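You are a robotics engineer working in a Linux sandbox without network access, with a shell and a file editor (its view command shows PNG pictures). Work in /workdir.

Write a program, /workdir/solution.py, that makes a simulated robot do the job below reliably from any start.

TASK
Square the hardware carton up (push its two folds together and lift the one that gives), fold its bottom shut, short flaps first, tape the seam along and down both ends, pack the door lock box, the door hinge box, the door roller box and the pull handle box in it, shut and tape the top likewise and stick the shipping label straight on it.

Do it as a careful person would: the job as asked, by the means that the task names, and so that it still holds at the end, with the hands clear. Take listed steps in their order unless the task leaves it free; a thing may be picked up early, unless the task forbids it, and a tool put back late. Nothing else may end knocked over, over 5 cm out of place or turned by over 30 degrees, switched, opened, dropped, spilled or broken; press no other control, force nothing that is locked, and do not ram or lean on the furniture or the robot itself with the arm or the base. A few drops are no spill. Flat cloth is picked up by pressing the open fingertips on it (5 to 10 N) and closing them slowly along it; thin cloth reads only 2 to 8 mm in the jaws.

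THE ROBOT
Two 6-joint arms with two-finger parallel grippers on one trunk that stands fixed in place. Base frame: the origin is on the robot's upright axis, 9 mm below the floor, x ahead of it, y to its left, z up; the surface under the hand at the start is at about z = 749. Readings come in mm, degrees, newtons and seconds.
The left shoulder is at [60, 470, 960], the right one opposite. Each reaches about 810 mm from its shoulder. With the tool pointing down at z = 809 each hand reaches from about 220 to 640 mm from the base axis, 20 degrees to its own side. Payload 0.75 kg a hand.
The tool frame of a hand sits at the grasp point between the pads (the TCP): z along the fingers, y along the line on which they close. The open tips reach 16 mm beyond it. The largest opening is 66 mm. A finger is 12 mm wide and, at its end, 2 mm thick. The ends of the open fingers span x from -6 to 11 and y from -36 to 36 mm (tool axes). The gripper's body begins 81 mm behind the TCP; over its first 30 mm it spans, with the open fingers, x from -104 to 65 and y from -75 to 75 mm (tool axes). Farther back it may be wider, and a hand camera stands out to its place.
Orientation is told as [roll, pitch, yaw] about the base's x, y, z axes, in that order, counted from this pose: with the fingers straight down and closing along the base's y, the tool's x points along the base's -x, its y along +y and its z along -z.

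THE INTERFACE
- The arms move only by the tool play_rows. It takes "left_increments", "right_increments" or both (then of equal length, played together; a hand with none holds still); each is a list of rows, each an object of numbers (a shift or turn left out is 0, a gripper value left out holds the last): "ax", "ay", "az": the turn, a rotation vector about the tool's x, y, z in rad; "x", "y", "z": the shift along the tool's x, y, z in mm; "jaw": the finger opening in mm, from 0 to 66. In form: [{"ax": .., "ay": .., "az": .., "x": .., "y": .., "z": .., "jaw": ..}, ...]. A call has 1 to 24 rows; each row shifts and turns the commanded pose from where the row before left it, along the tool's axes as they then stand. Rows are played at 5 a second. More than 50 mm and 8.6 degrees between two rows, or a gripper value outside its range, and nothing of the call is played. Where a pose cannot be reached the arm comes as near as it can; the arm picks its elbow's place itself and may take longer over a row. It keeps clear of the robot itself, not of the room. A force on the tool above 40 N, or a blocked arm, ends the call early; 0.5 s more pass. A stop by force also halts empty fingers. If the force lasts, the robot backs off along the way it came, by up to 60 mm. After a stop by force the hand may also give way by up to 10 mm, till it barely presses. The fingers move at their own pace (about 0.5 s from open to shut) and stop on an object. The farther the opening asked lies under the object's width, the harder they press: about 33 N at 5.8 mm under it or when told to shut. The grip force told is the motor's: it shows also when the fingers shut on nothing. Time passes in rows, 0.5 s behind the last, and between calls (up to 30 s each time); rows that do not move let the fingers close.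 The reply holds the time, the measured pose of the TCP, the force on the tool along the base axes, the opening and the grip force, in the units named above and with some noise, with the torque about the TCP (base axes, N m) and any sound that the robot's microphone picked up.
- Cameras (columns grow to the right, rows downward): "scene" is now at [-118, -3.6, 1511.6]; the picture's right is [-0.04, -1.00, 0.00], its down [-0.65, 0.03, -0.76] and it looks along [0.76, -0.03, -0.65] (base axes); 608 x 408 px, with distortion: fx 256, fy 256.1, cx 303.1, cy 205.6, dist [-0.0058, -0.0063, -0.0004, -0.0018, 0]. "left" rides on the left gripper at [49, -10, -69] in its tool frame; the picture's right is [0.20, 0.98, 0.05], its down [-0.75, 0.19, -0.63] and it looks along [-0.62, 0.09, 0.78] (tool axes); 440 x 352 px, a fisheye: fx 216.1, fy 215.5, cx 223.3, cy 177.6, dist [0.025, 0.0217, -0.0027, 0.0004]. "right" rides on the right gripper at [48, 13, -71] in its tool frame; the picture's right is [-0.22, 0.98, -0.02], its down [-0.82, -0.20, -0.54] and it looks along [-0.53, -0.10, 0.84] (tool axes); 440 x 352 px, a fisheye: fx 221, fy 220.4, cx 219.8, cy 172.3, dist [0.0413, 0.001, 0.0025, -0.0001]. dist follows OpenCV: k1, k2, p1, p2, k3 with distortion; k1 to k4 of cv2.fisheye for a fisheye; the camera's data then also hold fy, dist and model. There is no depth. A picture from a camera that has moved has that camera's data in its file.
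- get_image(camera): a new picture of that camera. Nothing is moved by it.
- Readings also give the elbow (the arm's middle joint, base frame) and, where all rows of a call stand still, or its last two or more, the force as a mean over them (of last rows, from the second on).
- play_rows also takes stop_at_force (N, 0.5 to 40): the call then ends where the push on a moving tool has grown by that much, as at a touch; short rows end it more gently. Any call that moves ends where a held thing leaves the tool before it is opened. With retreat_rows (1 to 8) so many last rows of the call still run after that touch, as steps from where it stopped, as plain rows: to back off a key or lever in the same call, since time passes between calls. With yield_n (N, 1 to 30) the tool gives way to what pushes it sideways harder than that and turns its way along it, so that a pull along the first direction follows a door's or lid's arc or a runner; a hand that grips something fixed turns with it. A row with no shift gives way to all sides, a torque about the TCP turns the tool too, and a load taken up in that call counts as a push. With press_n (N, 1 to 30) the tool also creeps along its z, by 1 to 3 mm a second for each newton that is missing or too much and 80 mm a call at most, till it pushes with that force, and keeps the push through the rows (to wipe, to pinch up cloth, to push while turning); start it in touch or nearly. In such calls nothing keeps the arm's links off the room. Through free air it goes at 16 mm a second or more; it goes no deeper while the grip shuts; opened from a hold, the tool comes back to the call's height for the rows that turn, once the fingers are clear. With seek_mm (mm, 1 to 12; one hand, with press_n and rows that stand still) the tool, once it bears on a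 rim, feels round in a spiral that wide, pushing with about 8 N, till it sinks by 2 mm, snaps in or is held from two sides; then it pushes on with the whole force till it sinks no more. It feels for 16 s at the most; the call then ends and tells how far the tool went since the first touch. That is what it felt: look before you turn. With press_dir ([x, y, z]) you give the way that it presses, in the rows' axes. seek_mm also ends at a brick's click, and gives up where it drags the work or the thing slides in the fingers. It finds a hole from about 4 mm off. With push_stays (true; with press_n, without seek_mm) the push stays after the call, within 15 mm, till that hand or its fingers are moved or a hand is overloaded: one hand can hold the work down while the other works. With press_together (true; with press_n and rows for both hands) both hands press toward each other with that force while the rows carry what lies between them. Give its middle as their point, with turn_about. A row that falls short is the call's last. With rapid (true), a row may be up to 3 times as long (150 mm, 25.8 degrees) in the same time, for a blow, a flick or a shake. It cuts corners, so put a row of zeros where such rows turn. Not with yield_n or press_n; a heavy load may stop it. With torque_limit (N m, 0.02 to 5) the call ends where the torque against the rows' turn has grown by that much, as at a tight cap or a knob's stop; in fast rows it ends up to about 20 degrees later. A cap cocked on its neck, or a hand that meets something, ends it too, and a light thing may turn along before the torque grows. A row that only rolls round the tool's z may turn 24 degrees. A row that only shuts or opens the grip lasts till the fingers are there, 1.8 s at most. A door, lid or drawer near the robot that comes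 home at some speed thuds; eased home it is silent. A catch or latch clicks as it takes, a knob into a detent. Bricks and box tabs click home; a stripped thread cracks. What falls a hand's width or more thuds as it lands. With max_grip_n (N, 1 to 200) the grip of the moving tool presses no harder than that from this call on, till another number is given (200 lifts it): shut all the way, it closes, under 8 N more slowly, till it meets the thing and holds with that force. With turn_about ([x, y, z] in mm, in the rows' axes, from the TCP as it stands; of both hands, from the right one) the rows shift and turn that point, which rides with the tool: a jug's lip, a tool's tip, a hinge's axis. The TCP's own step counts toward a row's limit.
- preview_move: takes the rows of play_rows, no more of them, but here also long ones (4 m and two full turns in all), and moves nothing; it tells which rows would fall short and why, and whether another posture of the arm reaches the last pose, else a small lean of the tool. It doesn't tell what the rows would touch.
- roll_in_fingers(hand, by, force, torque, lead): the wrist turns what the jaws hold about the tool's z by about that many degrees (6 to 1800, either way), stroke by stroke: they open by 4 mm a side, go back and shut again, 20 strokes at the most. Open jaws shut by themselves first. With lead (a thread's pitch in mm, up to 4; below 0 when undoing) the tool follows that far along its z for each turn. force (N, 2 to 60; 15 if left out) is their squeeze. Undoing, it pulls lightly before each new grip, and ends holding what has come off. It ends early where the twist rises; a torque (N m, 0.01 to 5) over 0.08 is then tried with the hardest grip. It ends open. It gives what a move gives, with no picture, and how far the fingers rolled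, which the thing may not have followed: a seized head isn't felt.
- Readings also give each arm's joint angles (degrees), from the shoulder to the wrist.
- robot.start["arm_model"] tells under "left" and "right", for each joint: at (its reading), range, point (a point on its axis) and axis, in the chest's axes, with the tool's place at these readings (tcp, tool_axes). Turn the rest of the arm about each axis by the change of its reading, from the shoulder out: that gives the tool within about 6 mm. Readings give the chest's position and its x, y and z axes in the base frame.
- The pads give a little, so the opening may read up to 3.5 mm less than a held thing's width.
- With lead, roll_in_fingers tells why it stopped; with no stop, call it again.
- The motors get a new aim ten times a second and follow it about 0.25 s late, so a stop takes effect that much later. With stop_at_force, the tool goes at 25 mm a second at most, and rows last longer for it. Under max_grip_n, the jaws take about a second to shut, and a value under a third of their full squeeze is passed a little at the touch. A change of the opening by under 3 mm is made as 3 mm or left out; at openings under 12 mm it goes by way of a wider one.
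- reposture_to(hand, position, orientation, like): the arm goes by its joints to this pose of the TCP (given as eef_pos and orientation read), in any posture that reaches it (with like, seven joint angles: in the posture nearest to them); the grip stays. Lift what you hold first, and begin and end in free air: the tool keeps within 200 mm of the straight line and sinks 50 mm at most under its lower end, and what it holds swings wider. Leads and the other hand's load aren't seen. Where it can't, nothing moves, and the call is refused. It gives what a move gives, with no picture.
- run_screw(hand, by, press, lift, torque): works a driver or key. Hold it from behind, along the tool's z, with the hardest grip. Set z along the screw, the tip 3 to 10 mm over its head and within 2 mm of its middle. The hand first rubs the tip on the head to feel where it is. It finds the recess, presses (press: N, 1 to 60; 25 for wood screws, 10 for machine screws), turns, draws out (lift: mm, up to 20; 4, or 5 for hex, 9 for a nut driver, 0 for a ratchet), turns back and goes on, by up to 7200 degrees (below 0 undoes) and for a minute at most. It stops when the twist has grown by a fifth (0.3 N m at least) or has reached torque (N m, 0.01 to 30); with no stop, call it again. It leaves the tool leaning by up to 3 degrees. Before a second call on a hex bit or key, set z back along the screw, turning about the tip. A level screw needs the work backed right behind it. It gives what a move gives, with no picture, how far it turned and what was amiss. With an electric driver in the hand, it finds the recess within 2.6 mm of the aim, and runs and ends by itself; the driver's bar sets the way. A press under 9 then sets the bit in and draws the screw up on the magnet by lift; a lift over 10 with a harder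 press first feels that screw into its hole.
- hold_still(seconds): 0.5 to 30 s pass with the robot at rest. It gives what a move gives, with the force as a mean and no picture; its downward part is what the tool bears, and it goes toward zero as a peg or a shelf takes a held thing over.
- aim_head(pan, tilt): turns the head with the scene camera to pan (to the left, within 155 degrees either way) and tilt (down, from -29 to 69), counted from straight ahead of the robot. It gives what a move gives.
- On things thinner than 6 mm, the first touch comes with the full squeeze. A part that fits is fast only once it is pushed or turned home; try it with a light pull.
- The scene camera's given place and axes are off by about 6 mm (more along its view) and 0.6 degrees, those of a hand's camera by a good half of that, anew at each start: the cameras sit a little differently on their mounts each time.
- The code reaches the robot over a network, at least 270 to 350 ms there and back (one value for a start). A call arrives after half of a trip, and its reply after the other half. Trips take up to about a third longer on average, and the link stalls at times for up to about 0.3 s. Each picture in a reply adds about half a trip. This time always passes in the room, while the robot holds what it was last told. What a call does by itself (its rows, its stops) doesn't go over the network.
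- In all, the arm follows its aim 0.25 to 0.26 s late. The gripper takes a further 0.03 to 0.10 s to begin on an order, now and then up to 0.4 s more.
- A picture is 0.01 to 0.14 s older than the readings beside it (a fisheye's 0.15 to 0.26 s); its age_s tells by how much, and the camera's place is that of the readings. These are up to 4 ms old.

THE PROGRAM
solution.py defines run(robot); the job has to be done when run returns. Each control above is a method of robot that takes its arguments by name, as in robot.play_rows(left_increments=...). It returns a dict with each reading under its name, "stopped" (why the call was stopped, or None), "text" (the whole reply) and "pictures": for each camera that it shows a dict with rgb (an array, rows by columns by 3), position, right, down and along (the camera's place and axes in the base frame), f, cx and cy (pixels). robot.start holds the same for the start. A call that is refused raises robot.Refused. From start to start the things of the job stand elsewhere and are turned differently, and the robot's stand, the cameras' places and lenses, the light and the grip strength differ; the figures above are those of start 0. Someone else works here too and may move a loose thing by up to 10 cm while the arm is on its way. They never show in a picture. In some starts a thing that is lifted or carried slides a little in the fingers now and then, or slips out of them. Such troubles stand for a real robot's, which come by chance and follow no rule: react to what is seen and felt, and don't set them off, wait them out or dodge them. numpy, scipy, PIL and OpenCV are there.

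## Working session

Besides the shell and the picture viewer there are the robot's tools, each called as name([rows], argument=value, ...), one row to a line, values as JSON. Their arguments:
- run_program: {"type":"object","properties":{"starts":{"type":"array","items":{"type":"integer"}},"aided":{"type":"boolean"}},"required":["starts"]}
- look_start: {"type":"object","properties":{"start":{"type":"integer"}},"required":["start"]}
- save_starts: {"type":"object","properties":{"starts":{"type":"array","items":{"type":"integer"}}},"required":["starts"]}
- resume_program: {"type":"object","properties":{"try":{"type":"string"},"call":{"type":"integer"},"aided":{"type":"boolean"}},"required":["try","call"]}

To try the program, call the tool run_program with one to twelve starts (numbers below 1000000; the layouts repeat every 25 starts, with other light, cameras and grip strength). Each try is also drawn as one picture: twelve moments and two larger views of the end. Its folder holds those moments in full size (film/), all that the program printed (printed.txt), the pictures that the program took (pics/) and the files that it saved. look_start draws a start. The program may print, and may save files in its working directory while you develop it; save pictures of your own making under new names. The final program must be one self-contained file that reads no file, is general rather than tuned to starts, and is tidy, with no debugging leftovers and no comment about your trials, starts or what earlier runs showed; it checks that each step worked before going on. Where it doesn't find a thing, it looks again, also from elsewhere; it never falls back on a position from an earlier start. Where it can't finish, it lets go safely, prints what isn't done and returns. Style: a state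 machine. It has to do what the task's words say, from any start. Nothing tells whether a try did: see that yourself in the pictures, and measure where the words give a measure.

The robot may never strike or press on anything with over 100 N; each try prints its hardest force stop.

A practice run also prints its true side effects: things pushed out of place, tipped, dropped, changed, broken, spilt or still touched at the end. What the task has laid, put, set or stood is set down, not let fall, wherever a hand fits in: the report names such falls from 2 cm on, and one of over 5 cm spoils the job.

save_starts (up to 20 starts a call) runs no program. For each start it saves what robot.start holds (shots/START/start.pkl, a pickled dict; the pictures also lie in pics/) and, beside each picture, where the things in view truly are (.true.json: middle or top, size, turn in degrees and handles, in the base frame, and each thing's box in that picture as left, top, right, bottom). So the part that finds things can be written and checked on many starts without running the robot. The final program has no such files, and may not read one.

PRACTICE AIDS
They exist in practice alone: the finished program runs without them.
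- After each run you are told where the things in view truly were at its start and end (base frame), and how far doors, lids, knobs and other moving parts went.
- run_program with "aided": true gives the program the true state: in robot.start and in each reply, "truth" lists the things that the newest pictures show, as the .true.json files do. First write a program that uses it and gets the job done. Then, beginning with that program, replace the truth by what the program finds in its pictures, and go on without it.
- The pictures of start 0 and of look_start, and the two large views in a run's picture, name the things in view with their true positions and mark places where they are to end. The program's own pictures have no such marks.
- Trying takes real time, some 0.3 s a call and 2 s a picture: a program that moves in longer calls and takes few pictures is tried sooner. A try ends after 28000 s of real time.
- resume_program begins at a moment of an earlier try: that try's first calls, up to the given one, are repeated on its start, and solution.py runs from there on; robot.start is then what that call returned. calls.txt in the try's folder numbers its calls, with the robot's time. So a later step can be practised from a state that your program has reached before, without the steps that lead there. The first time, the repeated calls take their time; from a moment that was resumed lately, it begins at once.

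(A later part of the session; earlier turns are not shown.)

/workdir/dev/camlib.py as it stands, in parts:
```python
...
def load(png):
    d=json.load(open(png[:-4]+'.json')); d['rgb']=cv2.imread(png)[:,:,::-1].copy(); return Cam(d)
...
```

View /workdir/v/a.png

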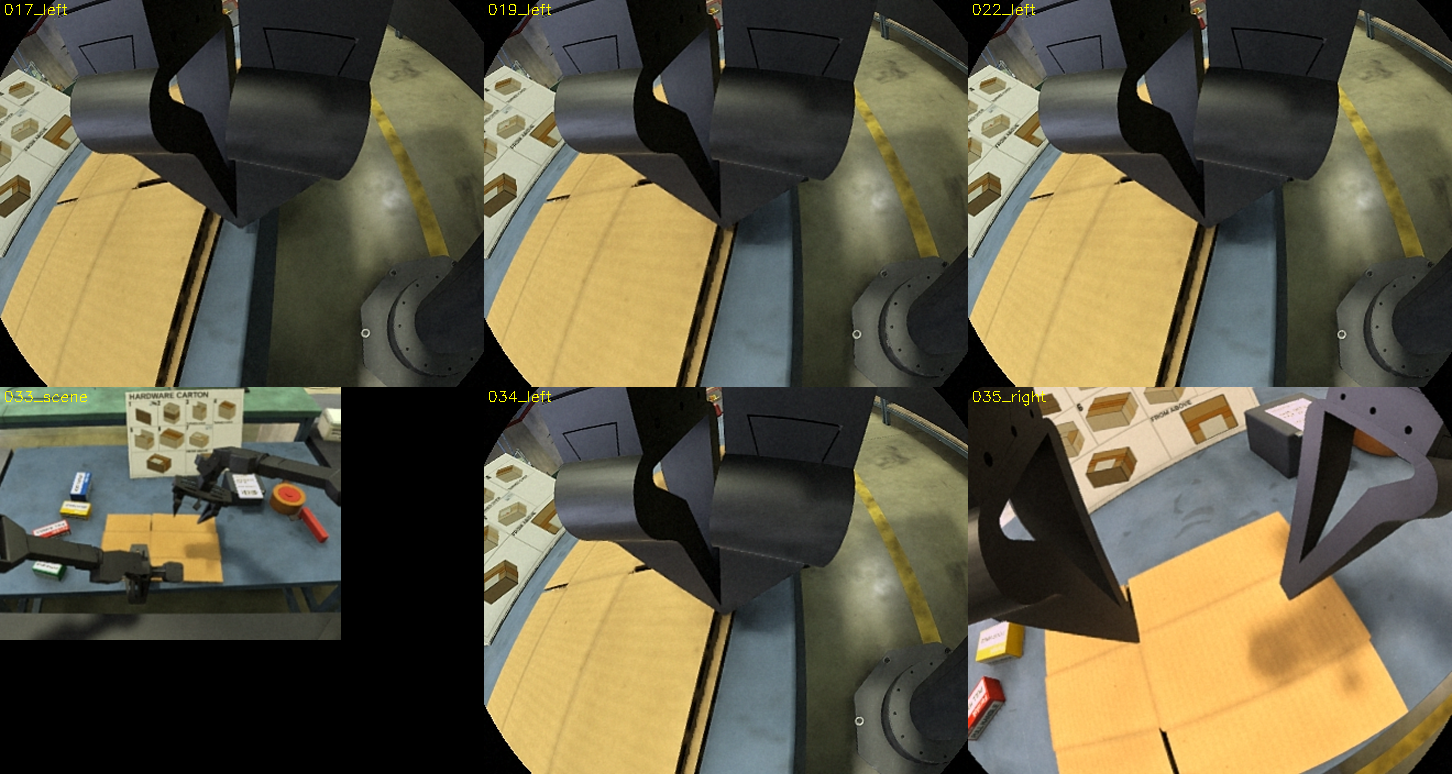

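```bash
cd /workdir && ls && ls dev runs && cat dev/lib1.py
```

```text
__pycache__
dev
pics
runs
shots
solution.py
start0
v
dev:
an1.py
camlib.py
e1.py
e2.py
e3.py
e4.py
fitk.py
fitk2.py
fitk3.py
fitk4.py
last.sh
lib0.py
lib1.py
mk.sh
mont.py
t1.py
truepose.py

runs:
002_start2
003_start0
004_start0
005_start7
006_start7
007_start7
008_start5
008_start7
009_start7
010_start7
011_start7
012_start7
import math, time, pickle, json
import numpy as np, cv2
from scipy.spatial.transform import Rotation as Rot
np.set_printoptions(precision=1,suppress=True,linewidth=200)
R0=np.diag([-1.,1.,-1.])
UP=np.array([0,0,1.])
LOG=open('log.txt','w')
def log(*a): print('\n',*a,file=LOG,flush=True,end='')
def V(*a): return np.array(a,float)
def unit(v): v=np.asarray(v,float); return v/np.linalg.norm(v)
def rot(axis,deg): return Rot.from_rotvec(unit(axis)*math.radians(deg)).as_matrix()
def hd(deg): return V(math.cos(math.radians(deg)),math.sin(math.radians(deg)),0)
def rpy(r,p,y): return Rot.from_euler('xyz',[r,p,y],degrees=True).as_matrix()@R0
def frame(z,x=None,y=None):
    z=unit(z)
    if x is not None:
        x=np.asarray(x,float); x=unit(x-z*(x@z)); return np.c_[x,np.cross(z,x),z]
    y=np.asarray(y,float); y=unit(y-z*(y@z)); return np.c_[np.cross(y,z),y,z]
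def aim(heading,down,roll=0):
    """tool pointing along heading, down degrees below level; camera side underneath"""
    R=rot(UP,heading)@rot([0,1,0],down-90)@R0
    return R@rot(UP,roll)
SH={'left':V(60,470,960),'right':V(60,-470,960)}
SG={'left':V(-1,1,1,-1,1,-1),'right':np.ones(6)}
QLO=V(-175,-104,2,-175,-105,-175); QHI=V(175,70,178,175,126,175)
L1=math.hypot(59.55,300); A1=math.degrees(math.atan2(59.55,300)); L2=300.; L3=199.75
def fk(h,q):
    q=np.asarray(q)*SG[h]
    Rw=rot(UP,q[0]); Ru=Rw@rot([0,1,0],q[1]); e=SH[h]+Ru@V(59.55,0,300)
    Rf=Ru@rot([0,1,0],q[2]); w=e+Rf@V(0,0,L2)
    R=Rf@rot(UP,q[3])@rot([0,1,0],q[4])@rot(UP,q[5])
    return w+R[:,2]*L3,R
def iks(h,p,R):
    w=p-R[:,2]*L3-SH[h]; r=math.hypot(w[0],w[1]); d=math.hypot(r,w[2])
    if d>L1+L2-0.5: return []
    q0=math.degrees(math.atan2(w[1],w[0]))
    b=math.degrees(math.acos((d*d-L1*L1-L2*L2)/(2*L1*L2)))
    a=math.degrees(math.atan2(r,w[2]))-math.degrees(math.atan2(L2*math.sin(math.radians(b)),L1+L2*math.cos(math.radians(b))))
    q1=a-A1;q2=b+A1
    M=(rot(UP,q0)@rot([0,1,0],q1+q2)).T@R
    q4=math.degrees(math.acos(np.clip(M[2,2],-1,1))); q3=math.degrees(math.atan2(M[1,2],M[0,2])); q5=math.degrees(math.atan2(M[2,1],-M[2,0]))
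    out=[]
    for q in (V(q0,q1,q2,q3,q4,q5),V(q0,q1,q2,q3+180,-q4,q5+180)):
        out.append(((q+180)%360-180)*SG[h])
    return out
def okq(q,m=0): return bool(np.all(q>=QLO+m) and np.all(q<=QHI-m))
KP=np.radians(V(43,265,227,78,37,10.4))   # Nm per degree
SAG=V(0,.1,.11,.45,.22,0); FRIC=V(.27,.64,.55,.2,.17,.36)
def chain(h,q):
    """jacobian (m, per rad) and gravity torque"""
    q=np.asarray(q)*SG[h]
    Rw=rot(UP,q[0]); Ru=Rw@rot([0,1,0],q[1]); e=SH[h]+Ru@V(59.55,0,300)
    Rf=Ru@rot([0,1,0],q[2]); w=e+Rf@V(0,0,L2); Rr=Rf@rot(UP,q[3]); Rp=Rr@rot([0,1,0],q[4]); R=Rp@rot(UP,q[5])
    ax=np.array([UP,Rw[:,1],Rw[:,1],Rf[:,2],Rr[:,1],R[:,2]])*SG[h][:,None]; pt=np.array([SH[h],SH[h],e,w,w,w])
    ms=[(1,.7986,SH[h]+Ru@V(20.7,0,226.5)),(2,.7926,e+Rf@V(0,0,105.7)),(3,.3222,e+Rr@V(0,6.8,251.3)),(4,.4148,w+Rp@V(-10.6,0,46.7)),(5,.846,w+R@V(-18.2,0,110))]
    tau=np.zeros(6)
    for k,m,c in ms: tau[:k+1]+=(ax[:k+1]*np.cross((c-pt[:k+1])/1000,-UP*9.81*m)).sum(1)
    return np.r_[np.cross(ax,(w+R[:,2]*L3-pt)/1000).T,ax.T],tau
def ikn(h,p,R,near):
    s=iks(h,p,R)
    if not s: return None
    s=[near+(q-near+180)%360-180 for q in s]
    return min(s,key=lambda q:abs(q-near).sum())
class Bot:
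    def __init__(s,robot):
        s.r=robot; s.truth={}; s.n=0; s.take(robot.start); s.cmd={h:s.pose(h) for h in SH}; s.raw=dict(s.cmd); s.qd={h:s.q(h) for h in SH}; s.fs={h:np.zeros(6) for h in SH}; s.F={h:np.zeros(3) for h in SH}; s.shots=[]; s.hist=[]; s.states={}
    def take(s,rep):
        if 'time_s' in rep: s.rep=rep
        for t in rep.get('truth',[]): s.truth[t['name'].replace('hardware carton ','')]=t
        s.seen=[t['name'].replace('hardware carton ','') for t in rep.get('truth',[])]
        return rep
    def pose(s,h): return np.array(s.rep[h+'_eef_pos'],float), rpy(*s.rep[h+'_orientation'])
    def q(s,h): return np.delete(np.array(s.rep[h+'_joint angles']),2)
    def f(s,h): return np.array(s.rep.get(h+'_mean force',s.rep[h+'_ft_force']))
    def call(s,name,**kw):
        s.n+=1
        return s.take(getattr(s.r,name)(**kw))
    def pic(s,*cams):
        for c in cams:
            d=s.call('get_image',camera=c)['pictures'][c]
            s.shots.append(dict(n=s.n,cam=c,pic=d,rep={k:v for k,v in s.rep.items() if k not in('pictures','text','truth')},truth=dict(s.truth)))
            print(f' [pic{s.n}{c[0]}]',file=LOG,end='')
        return d
    def save(s): pickle.dump(s.shots,open('shots.pkl','wb')); pickle.dump(s.hist,open('hist.pkl','wb')); pickle.dump(s.states,open('states.pkl','wb'))
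    def status(s,hands,tag=''):
        I=lambda v:','.join(str(int(round(x))) for x in v)
        o=f"#{s.n} {tag}"
        for h in hands:
            p,R=s.pose(h); pc,Rc=s.cmd[h]
            o+=f" |{h[0]} {I(p)} e{I(p-pc)} F{I(s.f(h))} P{I(s.push(h))} g{s.rep[h+'_finger_gap']:.1f}"
            s.hist.append(dict(h=h,cmd=s.cmd[h],pose=(p,R),q=s.q(h),f=s.f(h),tq=s.rep[h+'_ft_torque'],stop=s.rep['stopped'],n=s.n))
        if s.rep['stopped']: o+=' STOP '+s.rep['stopped'][11:130]
        std=('eef_pos','orientation','ft_','mean force','finger_gap','grip_force','joint angles','elbow','joints allow','chest ','head pan','time_s','stops so far','stopped in')
        for l in s.rep['text'].split('\n'):
            if not any(k in l[:25] for k in std): o+=' <<'+l[:200]+'>>'
        log(o)
    def carton(s):
        T=s.truth; o='   C '
        if 'hardware carton' in T: t=T['hardware carton']; o+=f"{'' if 'hardware carton' in s.seen else '?'}{','.join(str(int(v)) for v in t['centre'])} y{t['yaw']:.0f} t{t['tilt']:.0f}"
        for k,t in sorted(T.items(),key=lambda kv:kv[0].split()[::-1]):
            if 'now' in t and k in s.seen: o+=f" {''.join(w[0] for w in k.split()[:2])}={t['now']+0.01:.0f}" if abs(t['now'])>1 else ''
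        print(o,file=LOG,end='',flush=True)
    def push(s,h,off=16):
        """force that the fingertips exert"""
        q=ikn(h,*s.pose(h),s.q(h)); qc=ikn(h,*s.raw[h],s.q(h))
        if q is None or qc is None: return np.zeros(3)
        J,g=chain(h,q); Jt=J[:3]+np.cross(J[3:].T,s.pose(h)[1][:,2]*off/1000).T
        t=KP*(qc+SAG*g-q-FRIC*s.fs[h]*.8); w=1/(KP*(FRIC*.7+.15))
        return np.linalg.lstsq(np.r_[Jt.T*w[:,None],np.eye(3)/50],np.r_[t*w,0,0,0],rcond=None)[0]
    def play(s,steps,speed=150,ang=36,tag='',quiet=False,**kw):
        """steps: list of dicts hand->(p,R[,jaw[,force]]); optional 'n' rows"""
        hands=[h for h in SH if any(h in st for st in steps)]
        rows={h:[] for h in hands}; states={h:[] for h in hands}; cur=dict(s.cmd); raw=dict(s.raw); qd=dict(s.qd); fs=dict(s.fs); F=dict(s.F); warn=set()
        for st in steps:
            n=st.get('n',1); seg={}
            for h in hands:
                p,R=cur[h]; t=tuple(st.get(h,(p,R,None,F[h])))+(None,None); p1=p if t[0] is None else np.asarray(t[0],float); R1=R if t[1] is None else t[1]
                F1=np.zeros(3) if t[3] is None else t[3]
                rv=Rot.from_matrix(R.T@R1).as_rotvec(); seg[h]=(p,R,p1,rv,t[2],F[h],F1); cur[h]=(p1,R1); F[h]=F1
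                n=max(n,math.ceil(np.linalg.norm(p1-p)/(st.get('speed',speed)/5)-1e-6),math.ceil(np.degrees(np.linalg.norm(rv))/(ang/5)-1e-6))
            for h in hands:
                p,R,p1,rv,jaw,F0,F1=seg[h]
                for i in range(n):
                    t=(i+1)/n; pi=p+(p1-p)*t; Ri=R@Rot.from_rotvec(rv*t).as_matrix(); Fi=F0+(F1-F0)*t
                    q=ikn(h,pi,Ri,qd[h])
                    if q is None: pc,Rc=pi,Ri; warn.add(h+' far')
                    else:
                        if not okq(q): warn.add(h+' lim'+str(np.where((q<QLO)|(q>QHI))[0]))
                        fs[h]=np.clip(fs[h]+(q-qd[h])/.25,-1,1); qd[h]=q; J,g=chain(h,q)
                        pc,Rc=fk(h,q-SAG*g+.9*FRIC*fs[h]+J[:3].T@Fi/KP)
                    d=raw[h][1].T@(pc-raw[h][0]); a=Rot.from_matrix(raw[h][1].T@Rc).as_rotvec()
                    d*=min(1,49.5/(np.linalg.norm(d)+1e-9)); a*=min(1,.149/(np.linalg.norm(a)+1e-9))
                    raw[h]=(raw[h][0]+raw[h][1]@d,raw[h][1]@Rot.from_rotvec(a).as_matrix())
                    r=dict(zip(('x','y','z','ax','ay','az'),map(float,np.r_[d,a])))
                    if jaw is not None: r['jaw']=float(jaw)
                    rows[h].append(r); states[h].append(((pi,Ri),raw[h],qd[h],fs[h],Fi))
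        N=len(rows[hands[0]]); tag+=' '.join(warn)
        for k in range(0,N,24):
            s.call('play_rows',**{h+'_increments':rows[h][k:k+24] for h in hands},**kw)
            for h in hands: s.cmd[h],s.raw[h],s.qd[h],s.fs[h],s.F[h]=states[h][min(N,k+24)-1]
            if s.rep['stopped']:
                s.status(hands,tag)
                for h in hands: s.cmd[h]=s.raw[h]=s.pose(h); s.qd[h]=s.q(h); s.F[h]=np.zeros(3); s.fs[h]=np.zeros(6)
                s.keep(); return False
            s.keep()
        if warn or not quiet: s.status(hands,tag)
        return True
    def keep(s): s.states[s.n]=(dict(s.cmd),dict(s.raw),dict(s.qd),dict(s.fs),dict(s.F),dict(s.truth))
    def go(s,h,p=None,R=None,jaw=None,**kw): return s.play([{h:(p,R,jaw)}],**kw)
    def wait(s,t): s.call('hold_still',seconds=t)
    def repost(s,h,p,R,like=None):
        kw={} if like is None else dict(like=[float(v) for v in np.insert(like,2,0)])
        s.call('reposture_to',hand=h,position=[float(v) for v in p],orientation=[float(v) for v in Rot.from_matrix(R@R0.T).as_euler('xyz',degrees=True)],**kw)
        s.cmd[h]=s.raw[h]=(np.asarray(p,float),R); s.qd[h]=s.q(h); s.fs[h]=np.zeros(6); s.F[h]=np.zeros(3); s.keep()
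def tip(p,R,jaw=None): return (p-16*R[:,2],R,jaw)
def cfr(b):
    t=b.truth['hardware carton']; c=V(*t['centre']); c[2]=750; yaw=t['yaw']; return c,yaw,hd(yaw),hd(yaw+90)
def pad(p,R): return tip(p+np.sign(R[2,1])*33*R[:,1],R)
def cs(a): return math.cos(math.radians(a))
def sn(a): return math.sin(math.radians(a))
def run(robot):
    b=Bot(robot)
    if 'RESUME' in globals():
        b.n,(b.cmd,b.raw,b.qd,b.fs,b.F,tr)=pickle.loads(RESUME); b.truth={**tr,**b.truth}
    try: main(b)
    finally: b.save()
```

```bash
cd /workdir && cat dev/e3.py && cat dev/mk.sh dev/last.sh dev/camlib.py dev/mont.py && cat runs/012*/log.txt
```

```text
def main(b):
    b.call('aim_head',pan=0,tilt=50)
    b.repost('left',V(330,300,950),aim(-80,70)); b.repost('right',V(350,-200,950),aim(0,90))
    c,yaw,X,Y=cfr(b)
    R=rot([1,0,0],-2.5)@aim(yaw+90,90)
    b.play([{'right':tip(c+X*75+UP*40,R),'left':(None,None,0)},{'right':tip(c+X*75+UP*11,R)+(-UP*4,),'speed':40}]); b.carton()
    b.play([{'right':tip(V(440,-40,761),R)+(-UP*5,),'speed':40}]); b.carton()
    c,yaw,X,Y=cfr(b)
    RR=aim(yaw+180,75,90); RL=rot(X,22)@aim(yaw,88)
    b.play([{'right':tip(V(440,-40,820),aim(0,90))},{'right':pad(c+X*275+UP*50,RR)}],quiet=True)
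    b.play([{'left':tip(c+X*15-Y*138+UP*40,RL)}])
    for z in (8,4,0,-4): b.play([{'left':tip(c+X*15-Y*138+UP*z,RL)}],speed=50)
    b.play([{'left':tip(c+X*15-Y*138+UP*25,RL)},{'left':tip(c+X*15-Y*138+UP*3,RL)}],speed=50); b.pic('left')
    b.play([{'left':tip(c+X*15-Y*116+UP*3,RL)}],speed=20); b.carton(); b.pic('left')
    b.play([{'left':tip(c+X*15-Y*116+UP*0,RL)+(-UP*10,),'n':5}],speed=20); b.carton(); b.pic('left')
    c,yaw,X,Y=cfr(b)
    b.play([{'right':pad(c+X*275+UP*3,RR)},{'right':pad(c+X*254+UP*3,RR)+(-X*3,),'speed':30}]); b.carton()
    for a in (4,8,14,20,30,45,60):
        r=146
        b.play([{'right':pad(c+X*(105+r*cs(a))+UP*(r*sn(a)),RR)+(-X*2,)}],speed=40);b.carton()
    b.pic('scene','left','right')
#!/bin/bash
# mk.sh exp [run call]
cd /workdir; cat dev/lib1.py dev/$1.py > solution.py
if [ -n "$2" ]; then python3 -c "
import pickle,glob
S=pickle.load(open(glob.glob('runs/$2*/states.pkl')[0],'rb')); k=max(k for k in S if k<=$3)
print('RESUME='+repr(pickle.dumps(($3,S[k]))))" >> solution.py; fi
python3 -m py_compile solution.py
#!/bin/bash
# last.sh [cols scale] : log and montage of the newest run
cd /workdir; d=$(ls -d runs/* | tail -1); echo $d $(date +%T); cat $d/log.txt | cut -c1-${W:-260}; grep -A20 Traceback $d/printed.txt | tail -5
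CROP=${CROP:-150,80,460,310} dev/mont.py v/a.png ${1:-4} ${2:-1.2} $(ls $d/pics/*${CAM:-}.png | grep -v /000_)
import numpy as np, cv2, json, pickle
from scipy.spatial.transform import Rotation as Rot
class Cam:
    def __init__(s,d):
        s.p=np.array(d['position'],float)
        R=np.array([d['right'],d['down'],d['along']],float).T
        u,_,vt=np.linalg.svd(R); s.R=u@vt
        s.K=np.array([[d['f'],0,d['cx']],[0,d.get('fy',d['f']),d['cy']],[0,0,1.]])
        s.D=np.array(d['dist'],float); s.fish=d['model']=='fisheye'; s.rgb=d.get('rgb')
    def proj(s,P):
        X=((np.asarray(P,float).reshape(-1,3)-s.p)@s.R)
        if s.fish:
            r=np.hypot(X[:,0],X[:,1])+1e-9; th=np.arctan2(r,X[:,2]); k=s.D
            td=th*(1+k[0]*th**2+k[1]*th**4+k[2]*th**6+k[3]*th**8)
            return np.c_[s.K[0,0]*td*X[:,0]/r+s.K[0,2],s.K[1,1]*td*X[:,1]/r+s.K[1,2]]
        return cv2.projectPoints(X[:,None],np.zeros(3),np.zeros(3),s.K,s.D)[0][:,0]
    def rays(s,uv):
        uv=np.asarray(uv,float).reshape(-1,1,2)
        n=(cv2.fisheye.undistortPoints(uv,s.K,s.D) if s.fish else cv2.undistortPoints(uv,s.K,s.D))[:,0]
        d=np.c_[n,np.ones(len(n))]@s.R.T
        return d/np.linalg.norm(d,axis=1)[:,None]
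    def onz(s,uv,z):
        d=s.rays(uv); return s.p+d*((z-s.p[2])/d[:,2])[:,None]
def load(png):
    d=json.load(open(png[:-4]+'.json')); d['rgb']=cv2.imread(png)[:,:,::-1].copy(); return Cam(d)
def corners(t):
    R=Rot.from_euler('z',t['yaw'],degrees=True).as_matrix()
    return np.array([[a,b,c] for a in(-.5,.5) for b in(-.5,.5) for c in(-.5,.5)])*t['size']@R.T+t['centre']
#!/usr/bin/env python3
"""mont.py out cols scale files...  (hand pictures are turned upright); optional crop x0,y0,x1,y1 by env CROP"""
import sys,os,cv2,numpy as np
out,cols,sc=sys.argv[1],int(sys.argv[2]),float(sys.argv[3])
ims=[]
for f in sys.argv[4:]:
    im=cv2.imread(f)
    if f.endswith('_right.png') or f.endswith('_left.png'): im=im[::-1,::-1]
    elif os.environ.get('CROP'):
        x0,y0,x1,y1=map(int,os.environ['CROP'].split(',')); im=im[y0:y1,x0:x1]
    if os.environ.get('GAM'): im=(255*(im/255.)**float(os.environ['GAM'])).astype(np.uint8)
    im=cv2.resize(np.ascontiguousarray(im),None,fx=sc,fy=sc,interpolation=cv2.INTER_CUBIC if sc>1 else cv2.INTER_AREA)
    cv2.putText(im,os.path.basename(f)[:-4],(3,14),0,0.5,(0,255,255),1)
    ims.append(im)
H=max(i.shape[0] for i in ims);W=max(i.shape[1] for i in ims)
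rows=(len(ims)+cols-1)//cols
M=np.zeros((rows*H,cols*W,3),np.uint8)
for k,i in enumerate(ims): M[k//cols*H:k//cols*H+i.shape[0],k%cols*W:k%cols*W+i.shape[1]]=i
cv2.imwrite(out,M)

 #4  |l 329,300,950 e-1,0,0 F1,-1,-5 P0,0,-1 g0.0 |r 402,-59,777 e-1,-2,0 F-6,-7,8 P1,1,-5 g65.9   C 399,17,751 y-87 t0 bw=178 lw=2
 #5  |r 438,-38,776 e-2,1,-1 F-12,-14,7 P1,1,-6 g65.8   C 435,37,751 y-92 t0 bw=178 lw=2
 #7  |l 288,28,805 e-2,1,0 F-2,9,2 P0,1,1 g0.0
 #8  |l 290,25,775 e-1,-2,2 F0,0,3 P0,1,-3 g0.0
 #9  |l 290,26,770 e-1,-1,1 F0,4,4 P0,0,-1 g0.0
 #10  |l 289,26,766 e-1,-1,1 F0,4,4 P0,0,-1 g0.0
 #11  |l 289,26,763 e-1,-1,2 F-1,5,6 P0,0,-2 g0.0
 #12  |l 289,28,768 e-2,0,0 F-2,7,4 P1,-1,0 g0.0 [pic13l]
 #14  |l 312,25,768 e-1,-1,0 F-5,10,3 P0,0,2 g0.0   C ?435,37,751 y-92 t0 bw=178 lw=2 [pic15l]
 #16  |l 312,26,766 e0,-1,1 F-2,2,13 P1,-1,-10 g0.0   C ?435,37,751 y-92 t0 bw=178 lw=2 [pic17l]
 #18  |r 427,-190,778 e0,-1,1 F-8,-12,4 P1,4,0 g65.9   C ?435,37,751 y-92 t0 bw=178 lw=2
 #19  |r 428,-190,780 e0,-4,-4 F0,-6,-8 P0,2,8 g65.9   C ?435,37,751 y-92 t0 bw=177 lw=3
 #20  |r 428,-189,790 e1,-4,-4 F0,-5,-7 P-2,1,8 g65.9   C ?435,37,751 y-92 t0 bw=173 lw=7
 #21  |r 429,-187,803 e1,-5,-6 F2,-4,-9 P-2,2,10 g65.9   C ?435,37,751 y-92 t0 bw=170 lw=10
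 #22  |r 424,-170,823 e-4,7,-1 F0,-1,-6 P0,0,5 g65.9   C ?435,37,751 y-92 t0 bw=178 lw=2
 #23  |r 424,-160,846 e-4,7,-1 F0,-2,-6 P0,0,4 g65.9   C ?435,37,751 y-92 t0 bw=178 lw=2
 #24  |r 424,-136,877 e-5,7,-1 F0,-1,-5 P0,0,4 g65.9   C ?435,37,751 y-92 t0 bw=178 lw=2
 #25  |r 425,-106,903 e-5,7,2 F-9,-8,0 P0,1,-1 g65.9   C ?435,37,751 y-92 t0 bw=178 lw=2 [pic26s] [pic27l] [pic28r]
```

View /workdir/start0/pics/000_scene.png

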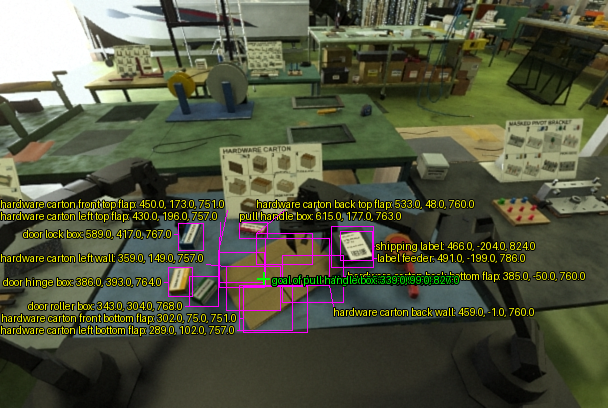

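```bash
cd /workdir && ls runs/012_start7 runs/012_start7/film runs/012_start7/pics && cat runs/012_start7/calls.txt && python3 -c "
import json
for t in json.load(open('shots/7/pics/000_scene.true.json')): print(t)
" | cut -c1-400
```

```text
runs/012_start7:
calls.txt
film
film.png
hist.pkl
log.txt
pics
printed.txt
shots.pkl
solution.py
states.pkl

runs/012_start7/film:
00_0s.png
01_6s.png
02_11s.png
03_11s.png
04_16s.png
05_23s.png
06_28s.png
07_34s.png
08_41s.png
09_41s.png
10_41s.png
11_43s.png

runs/012_start7/pics:
000_left.json
000_left.png
000_right.json
000_right.png
000_scene.json
000_scene.png
017_left.json
017_left.png
019_left.json
019_left.png
022_left.json
022_left.png
033_scene.json
033_scene.png
034_left.json
034_left.png
035_right.json
035_right.png
1 1.4 s aim_head
2 3.9 s reposture_to
3 5.7 s reposture_to
4 8.7 s play_rows
5 10.8 s play_rows
6 13.2 s play_rows
7 16.2 s play_rows
8 17.9 s play_rows
9 18.9 s play_rows
10 20.0 s play_rows
11 21.1 s play_rows
12 23.1 s play_rows
13 23.5 s get_image
14 25.6 s play_rows
15 26.1 s get_image
16 28.2 s play_rows
17 28.5 s get_image
18 30.7 s play_rows
19 31.8 s play_rows
20 33.1 s play_rows
21 34.3 s play_rows
22 35.6 s play_rows
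23 37.2 s play_rows
24 39.2 s play_rows
25 41.0 s play_rows
26 41.4 s get_image
27 42.0 s get_image
28 42.5 s get_image
time_s
things
```

```bash
cd /workdir && for r in 007 009 010 011; do echo == $r; sed -n '/^def main/,$p' runs/${r}_start7/solution.py | cut -c1-220 | grep -v RESUME; cut -c1-200 runs/${r}_start7/log.txt | tail -14; echo; done
```

```text
== 007
def main(b):
    b.call('aim_head',pan=0,tilt=50)
    b.play([{'left':([350,380,1000],aim(-60,60)),'right':([350,-420,1000],aim(60,60,90))}])
    b.carton()
    t=b.truth['hardware carton']; c=V(*t['centre']); T=t['foot_top_z'][0]; c[2]=T; yaw=t['yaw']; X=hd(yaw)
    RL=aim(yaw,50); RR=aim(yaw+180,60,90)
    sg=np.sign(RR[2,1])
    def pad(p): return tip(p+sg*33*RR[:,1],RR)
    b.play([{'left':tip(c-X*130+UP*60,RL),'right':pad(c+X*285+UP*60)}])
    b.play([{'left':tip(c-X*130+UP*4,RL),'right':pad(c+X*285+UP*6)}])
    for z in (3,0,-3): b.play([{'right':pad(c+X*285+UP*z)}])
    z=b.pose('right')[0][2]
    b.play([{'right':pad(c+X*285+UP*25)}])
    b.play([{'right':pad(c+X*285+UP*0)}])
    b.play([{'left':tip(c-X*106+UP*4,RL),'right':pad(c+X*255+UP*0)}],speed=40);b.carton()
    b.play([{'left':tip(c-X*101+UP*2,RL),'right':pad(c+X*245+UP*0)}],speed=40);b.carton()
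    b.pic('left','right')
    for a in (6,12,20,30,45,60,75,90):
        r=138
        b.play([{'right':pad(c+X*(105+r*cs(a))+UP*(r*sn(a)))}],speed=60);b.carton()
        if a in(30,60,90): b.pic('scene')
    b.wait(3); b.carton()
    for a in (80,70,60,40):
        b.play([{'right':pad(c+X*(105+r*cs(a))+UP*(r*sn(a)))}],speed=60);b.carton()
    b.pic('scene')
 #10  |l 394,136,769 e1,3,3 F-6,6,4 g65.9 |r 409,-217,783 e-2,0,2 F-8,-4,2 g65.9   C 399,18,751 y-87 t0 bw=178 lw=2
 #11  |l 398,134,769 e4,6,5 F-9,12,13 g65.9 |r 414,-216,780 e3,-9,0 F-7,-10,3 g65.9   C 403,17,751 y-87 t0 bw=178 lw=2 [pic12l] [pic13r]
 #14  |r 411,-217,784 e1,-12,-11 F0,-7,-8 g65.9   C 402,16,753 y-88 t1 bw=178 lw=2
 #15  |r 412,-216,798 e2,-14,-11 F0,-8,-6 g65.9   C 402,16,757 y-88 t3 bw=178 lw=2
 #16  |r 415,-215,817 e5,-18,-11 F0,-9,-6 g65.9   C 403,17,762 y-87 t6 bw=178 lw=2
 #17  |r 412,-199,839 e2,-12,-10 F0,-5,-5 g65.9   C 404,17,773 y-87 t12 bw=178 lw=2 [pic18s]
 #19  |r 408,-170,868 e-1,-6,-10 F1,-2,-5 g65.9   C 405,20,788 y-87 t20 bw=178 lw=2
 #20  |r 406,-142,890 e-2,-5,-10 F0,-1,-6 g65.9   C 405,24,799 y-87 t27 bw=178 lw=2 [pic21s]
 #22  |r 404,-108,913 e-2,-5,0 F-9,-7,0 g65.9   C 406,30,810 y-86 t34 bw=178 lw=2
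 #23  |r 425,-93,926 e21,-26,7 F-8,-20,8 g65.9   C 414,37,814 y-84 t37 bw=178 lw=2 [pic24s]   C 414,37,814 y-84 t37 bw=178 lw=2
 #26  |r 414,-100,914 e9,-9,-2 F10,2,3 g65.9   C 412,36,811 y-86 t35 bw=178 lw=2
 #27  |r 404,-113,904 e-2,1,-6 F9,8,-2 g65.9   C 406,28,808 y-86 t33 bw=178 lw=2
 #28  |r 405,-135,893 e-2,1,-6 F9,6,-4 g65.9   C 406,24,801 y-86 t28 bw=178 lw=2
 #29  |r 408,-170,868 e0,3,-1 F6,4,-1 g65.9   C 406,17,788 y-86 t21 bw=178 lw=2 [pic30s]

== 009
def main(b):
    b.call('aim_head',pan=0,tilt=50)
    b.repost('left',V(350,380,1000),aim(-60,60)); b.repost('right',V(350,-420,1000),aim(60,60,90))
    t=b.truth['hardware carton']; c=V(*t['centre']); T=t['foot_top_z'][0]; c[2]=T; yaw=t['yaw']; X=hd(yaw)
    RL=aim(yaw,50); RR=aim(yaw+180,75,90)
    sg=np.sign(RR[2,1])
    def pad(p): return tip(p+sg*33*RR[:,1],RR)
    b.play([{'left':tip(c-X*130+UP*60,RL),'right':pad(c+X*285+UP*60)}])
    b.play([{'left':tip(c-X*130+UP*7,RL),'right':pad(c+X*285+UP*3)}])
    b.play([{'left':tip(c-X*105+UP*7,RL),'right':pad(c+X*254+UP*3)}],speed=40);b.carton()
    b.play([{'left':tip(c-X*105+UP*6,RL)+(X*5,),'right':pad(c+X*254+UP*3)+(-X*5,),'n':3}],speed=40);b.carton()
    for F in (5,10,14,18,22,26,30,34,38):
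        ok=b.play([{'left':tip(c-X*105+UP*6,RL)+(X*F,),'right':pad(c+X*254+UP*15)+(-X*F,),'n':5}],speed=40);b.carton()
        if not ok or b.truth['left wall']['now']>8: break
    b.pic('scene')

 #4  |l 389,158,822 e-2,1,0 F-6,4,3 P-1,1,1 g65.9 |r 412,-239,835 e0,1,1 F-8,-4,1 P0,0,0 g65.9
 #5  |l 391,157,770 e-1,0,0 F-6,4,6 P0,0,0 g65.9 |r 412,-240,778 e-1,0,1 F2,0,4 P-1,-1,1 g65.9
 #6  |l 394,133,770 e1,1,1 F-6,6,5 P0,0,1 g65.9 |r 412,-211,778 e1,-2,1 F-8,-6,3 P1,2,-1 g65.9   C 399,16,751 y-88 t0 bw=178 lw=2
 #7  |l 395,133,770 e2,1,2 F-4,12,7 P0,-5,0 g65.9 |r 413,-211,777 e2,-2,0 F0,-10,6 P0,6,3 g65.9   C 400,16,751 y-88 t0 bw=178 lw=2
 #8  |l 394,133,770 e1,0,2 F-4,12,7 P1,-6,0 g65.9 |r 411,-211,786 e0,-2,-3 F3,-7,-7 P0,5,7 g65.9   C 399,16,754 y-88 t1 bw=178 lw=2
 #9  |l 394,132,770 e1,0,2 F-5,22,8 P2,-12,1 g65.9 |r 410,-210,786 e-1,-1,-3 F6,-14,-5 P-1,10,10 g66.1   C 399,16,754 y-88 t1 bw=178 lw=2
 #10  |l 394,132,770 e1,0,2 F-3,26,7 P2,-16,0 g65.9 |r 410,-210,785 e-1,-1,-4 F7,-20,-6 P-1,14,12 g66.1   C 399,16,754 y-88 t1 bw=178 lw=2
 #11  |l 395,132,771 e2,0,3 F2,-1,2 P1,-18,-3 g65.9 |r 409,-211,785 e-2,-2,-4 F-2,-3,0 P-2,17,18 g65.9 STOP stopped in row 5 (right hand): the arm was blocked (hand on something outside); the commande

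== 010
def main(b):
    b.call('aim_head',pan=0,tilt=50)
    for var in range(3):
        b.repost('left',V(350,250,950),aim(-80,70,-90)); b.repost('right',V(350,-300,950),aim(80,70,90))
        t=b.truth['hardware carton']; c=V(*t['centre']); T=750; c[2]=T; yaw=t['yaw']; X=hd(yaw)
        d=(80,80,60)[var]
        RL=aim(yaw,d,-90); RR=aim(yaw+180,d,90)
        def pad(p,R): return tip(p+np.sign(R[2,1])*33*R[:,1],R)
        def both(xl,zl,xr,zr,F=0,**k): 
            ok=b.play([{'left':pad(c+X*xl+UP*zl,RL)+(X*F,),'right':pad(c+X*xr+UP*zr,RR)+(-X*F,),'n':3}],**k); b.carton(); return ok
        both(-125,50,275,50,quiet=True); both(-125,0,275,2,quiet=True); both(-105,0,254,2,speed=40); both(-105,0,254,2,5)
        if var: both(-105,8,254,20,8)
        z=[{'x':0.}]*20
        if var==0: b.call('play_rows',right_increments=z,press_n=30,press_dir=[float(v) for v in RR.T@-X])
        else:
            mid=(b.pose('left')[0]-b.pose('right')[0])/2
            b.call('play_rows',right_increments=z,left_increments=z,press_n=30,press_together=True,turn_about=[float(v) for v in RR.T@mid])
        b.status(SH); b.carton(); log(b.rep['text'].split('head pan')[1][20:300], [l for l in b.rep['text'].split('\n') if 'press' in l])
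        b.pic('scene','left')
        if b.truth['left wall']['now']>8: break
        b.call('play_rows',right_increments=[dict(zip('xyz',map(float,RR.T@(X*15))))]*5,left_increments=[dict(zip('xyz',map(float,RL.T@(-X*6+UP*3))))]*5)
        b.call('play_rows',right_increments=[dict(z=-30.)]*3,left_increments=[dict(z=-30.)]*3)
 stops so far: 1
stopped in row 16 (right hand): the arm was blocked (hand on something outside); the commanded pose is now the measured one [] [pic9s] [pic10l]   C 412,19,751 y-87 t0 bw=178 lw=2   C 412,19,751 y-87 t
 #17  |l 408,96,772 e0,2,1 F-7,10,4 P0,-1,-2 g65.9 |r 424,-207,774 e1,-2,1 F-8,-7,2 P1,1,-1 g65.9   C 412,19,751 y-87 t0 bw=178 lw=2
 #18  |l 410,95,772 e2,1,0 F-1,11,5 P0,-5,1 g65.9 |r 424,-206,774 e1,-1,0 F-8,-14,4 P0,5,2 g65.9   C 414,19,751 y-87 t0 bw=178 lw=2
 #19  |l 409,95,774 e1,1,-6 F7,6,-6 P-2,-5,9 g65.9 |r 423,-206,787 e-1,-1,-4 F4,-13,-7 P-2,7,11 g66.1   C 412,19,757 y-87 t2 bw=178 lw=2
 #20  |l 422,90,781 e14,-4,1 F-7,25,-1 P6,-15,-6 g65.9 |r 432,-210,790 e9,-5,-2 F-3,-22,-4 P0,10,9 g65.9 STOP row 6 (left hand): the force on the tool passed its limit at 40 N (the readings are from a
 stops so far: 2, the hardest at 40 N
stopped in row 6 (left hand): the force on the tool passed its limit at 40 N (the readings are from after the stop); the commanded pose is now the measured one [] [pic21s] [pic22l]   C 425,15,751 y-88
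 #29  |l 424,102,782 e2,3,1 F-9,9,7 P0,-1,-1 g65.9 |r 434,-219,783 e1,-1,1 F-8,-4,4 P0,0,0 g65.9   C 425,15,751 y-88 t0 bw=178 lw=2
 #30  |l 425,101,781 e3,2,1 F-1,11,6 P-1,-5,2 g65.9 |r 435,-218,783 e1,0,0 F-4,-12,6 P1,6,2 g65.9   C 426,15,751 y-88 t0 bw=178 lw=2
 #31  |l 420,100,781 e-2,1,-7 F7,8,-9 P-1,-6,13 g65.9 |r 433,-218,798 e0,0,-2 F5,-12,-7 P1,8,9 g65.9   C 422,15,756 y-88 t3 bw=178 lw=2
 #32  |l 435,99,781 e13,0,-7 F-9,28,-1 P1,-10,32 g65.9 |r 446,-218,800 e12,0,0 F-5,-25,1 P-1,8,26 g65.9 STOP row 9 (left hand): the force on the tool passed its limit at 40 N (the readings are from af
 stops so far: 3, the hardest at 40 N
stopped in row 9 (left hand): the force on the tool passed its limit at 40 N (the readings are from after the stop); the commanded pose is now the measured one [] [pic33s] [pic34l]

== 011
def main(b):
    b.call('aim_head',pan=0,tilt=50)
    b.repost('left',V(330,300,950),aim(0,70,90)); b.repost('right',V(350,-200,950),aim(0,90))
    c,yaw,X,Y=cfr(b)
    R=aim(yaw+90,90)
    b.play([{'right':tip(c+X*75+UP*40,R),'left':(None,None,0)},{'right':tip(c+X*75+UP*11,R)+(-UP*4,),'speed':40}]); b.carton()
    b.play([{'right':tip(V(440,-40,761),aim(0,90))+(-UP*4,),'speed':40}]); b.carton()
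    c,yaw,X,Y=cfr(b)
    RR=aim(yaw+180,75,90); RL=aim(yaw+90,60,90)
    b.play([{'right':tip(V(440,-40,820),aim(0,90))},{'right':pad(c+X*275+UP*50,RR)},{'left':tip(c+X*15-Y*142+UP*40,RL)}],quiet=True)
    for z in (10,6,2,-2): b.play([{'left':tip(c+X*15-Y*142+UP*z,RL)}],speed=50)
    b.play([{'left':tip(c+X*15-Y*142+UP*25,RL)},{'left':tip(c+X*15-Y*142+UP*5,RL)}],speed=50); b.pic('left')
    b.play([{'left':tip(c+X*15-Y*116+UP*5,RL)}],speed=20); b.carton(); b.pic('left')
    b.play([{'left':tip(c+X*15-Y*116+UP*1,RL)+(-UP*10,),'n':5}],speed=20); b.carton(); b.pic('left')
    c,yaw,X,Y=cfr(b)
    b.play([{'right':pad(c+X*275+UP*3,RR)},{'right':pad(c+X*254+UP*3,RR)+(-X*3,),'speed':30}]); b.carton()
    for a in (4,8,14,20,30,45,60):
        r=146
        b.play([{'right':pad(c+X*(105+r*cs(a))+UP*(r*sn(a)),RR)+(-X*2,)}],speed=40);b.carton()
    b.pic('scene','left','right')
 #8  |l 276,3,804 e1,0,34 F-2,10,4 P5,-9,-9 g0.0
 #9  |l 276,3,804 e1,0,38 F-2,10,3 P5,-10,-10 g0.0
 #10  |l 276,3,804 e1,0,42 F-1,10,5 P6,-11,-11 g0.0
 #11  |l 275,2,810 e1,-1,41 F-1,5,3 P6,-11,-10 g0.0 [pic12l]
 #13  |l 301,6,807 e0,0,38 F-4,11,3 P6,-11,-9 g0.0   C 422,34,751 y-84 t0 bw=178 lw=2 [pic14l]
 #15  |l 299,9,795 e-1,3,30 F-1,3,2 P6,-10,-12 g0.0   C 422,34,751 y-84 t0 bw=178 lw=2 [pic16l]
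 #17  |r 439,-180,779 e-7,11,2 F-9,-6,2 P-1,-1,1 g65.9   C 422,47,751 y-84 t0 bw=178 lw=2
 #18  |r 440,-180,783 e-6,8,-1 F0,0,-6 P0,0,3 g65.9   C 422,47,751 y-84 t0 bw=178 lw=2
 #19  |r 440,-179,793 e-5,7,-1 F0,-1,-6 P0,0,3 g65.9   C 422,47,751 y-84 t0 bw=178 lw=2
 #20  |r 440,-176,808 e-5,7,-1 F0,-1,-6 P-1,0,3 g65.9   C 422,47,751 y-84 t0 bw=178 lw=2
 #21  |r 440,-172,823 e-5,8,-1 F0,-1,-5 P0,0,3 g65.9   C 422,47,751 y-84 t0 bw=178 lw=2
 #22  |r 439,-161,846 e-5,8,-1 F1,-1,-5 P0,0,3 g65.9   C 422,47,751 y-84 t0 bw=178 lw=2
 #23  |r 435,-138,877 e-6,8,-1 F-1,-2,-6 P0,0,3 g65.9   C 422,47,751 y-84 t0 bw=178 lw=2
 #24  |r 432,-108,903 e-6,8,2 F-10,-8,-1 P-1,0,0 g65.9   C 422,47,751 y-84 t0 bw=178 lw=2 [pic25s] [pic26l] [pic27r]
```

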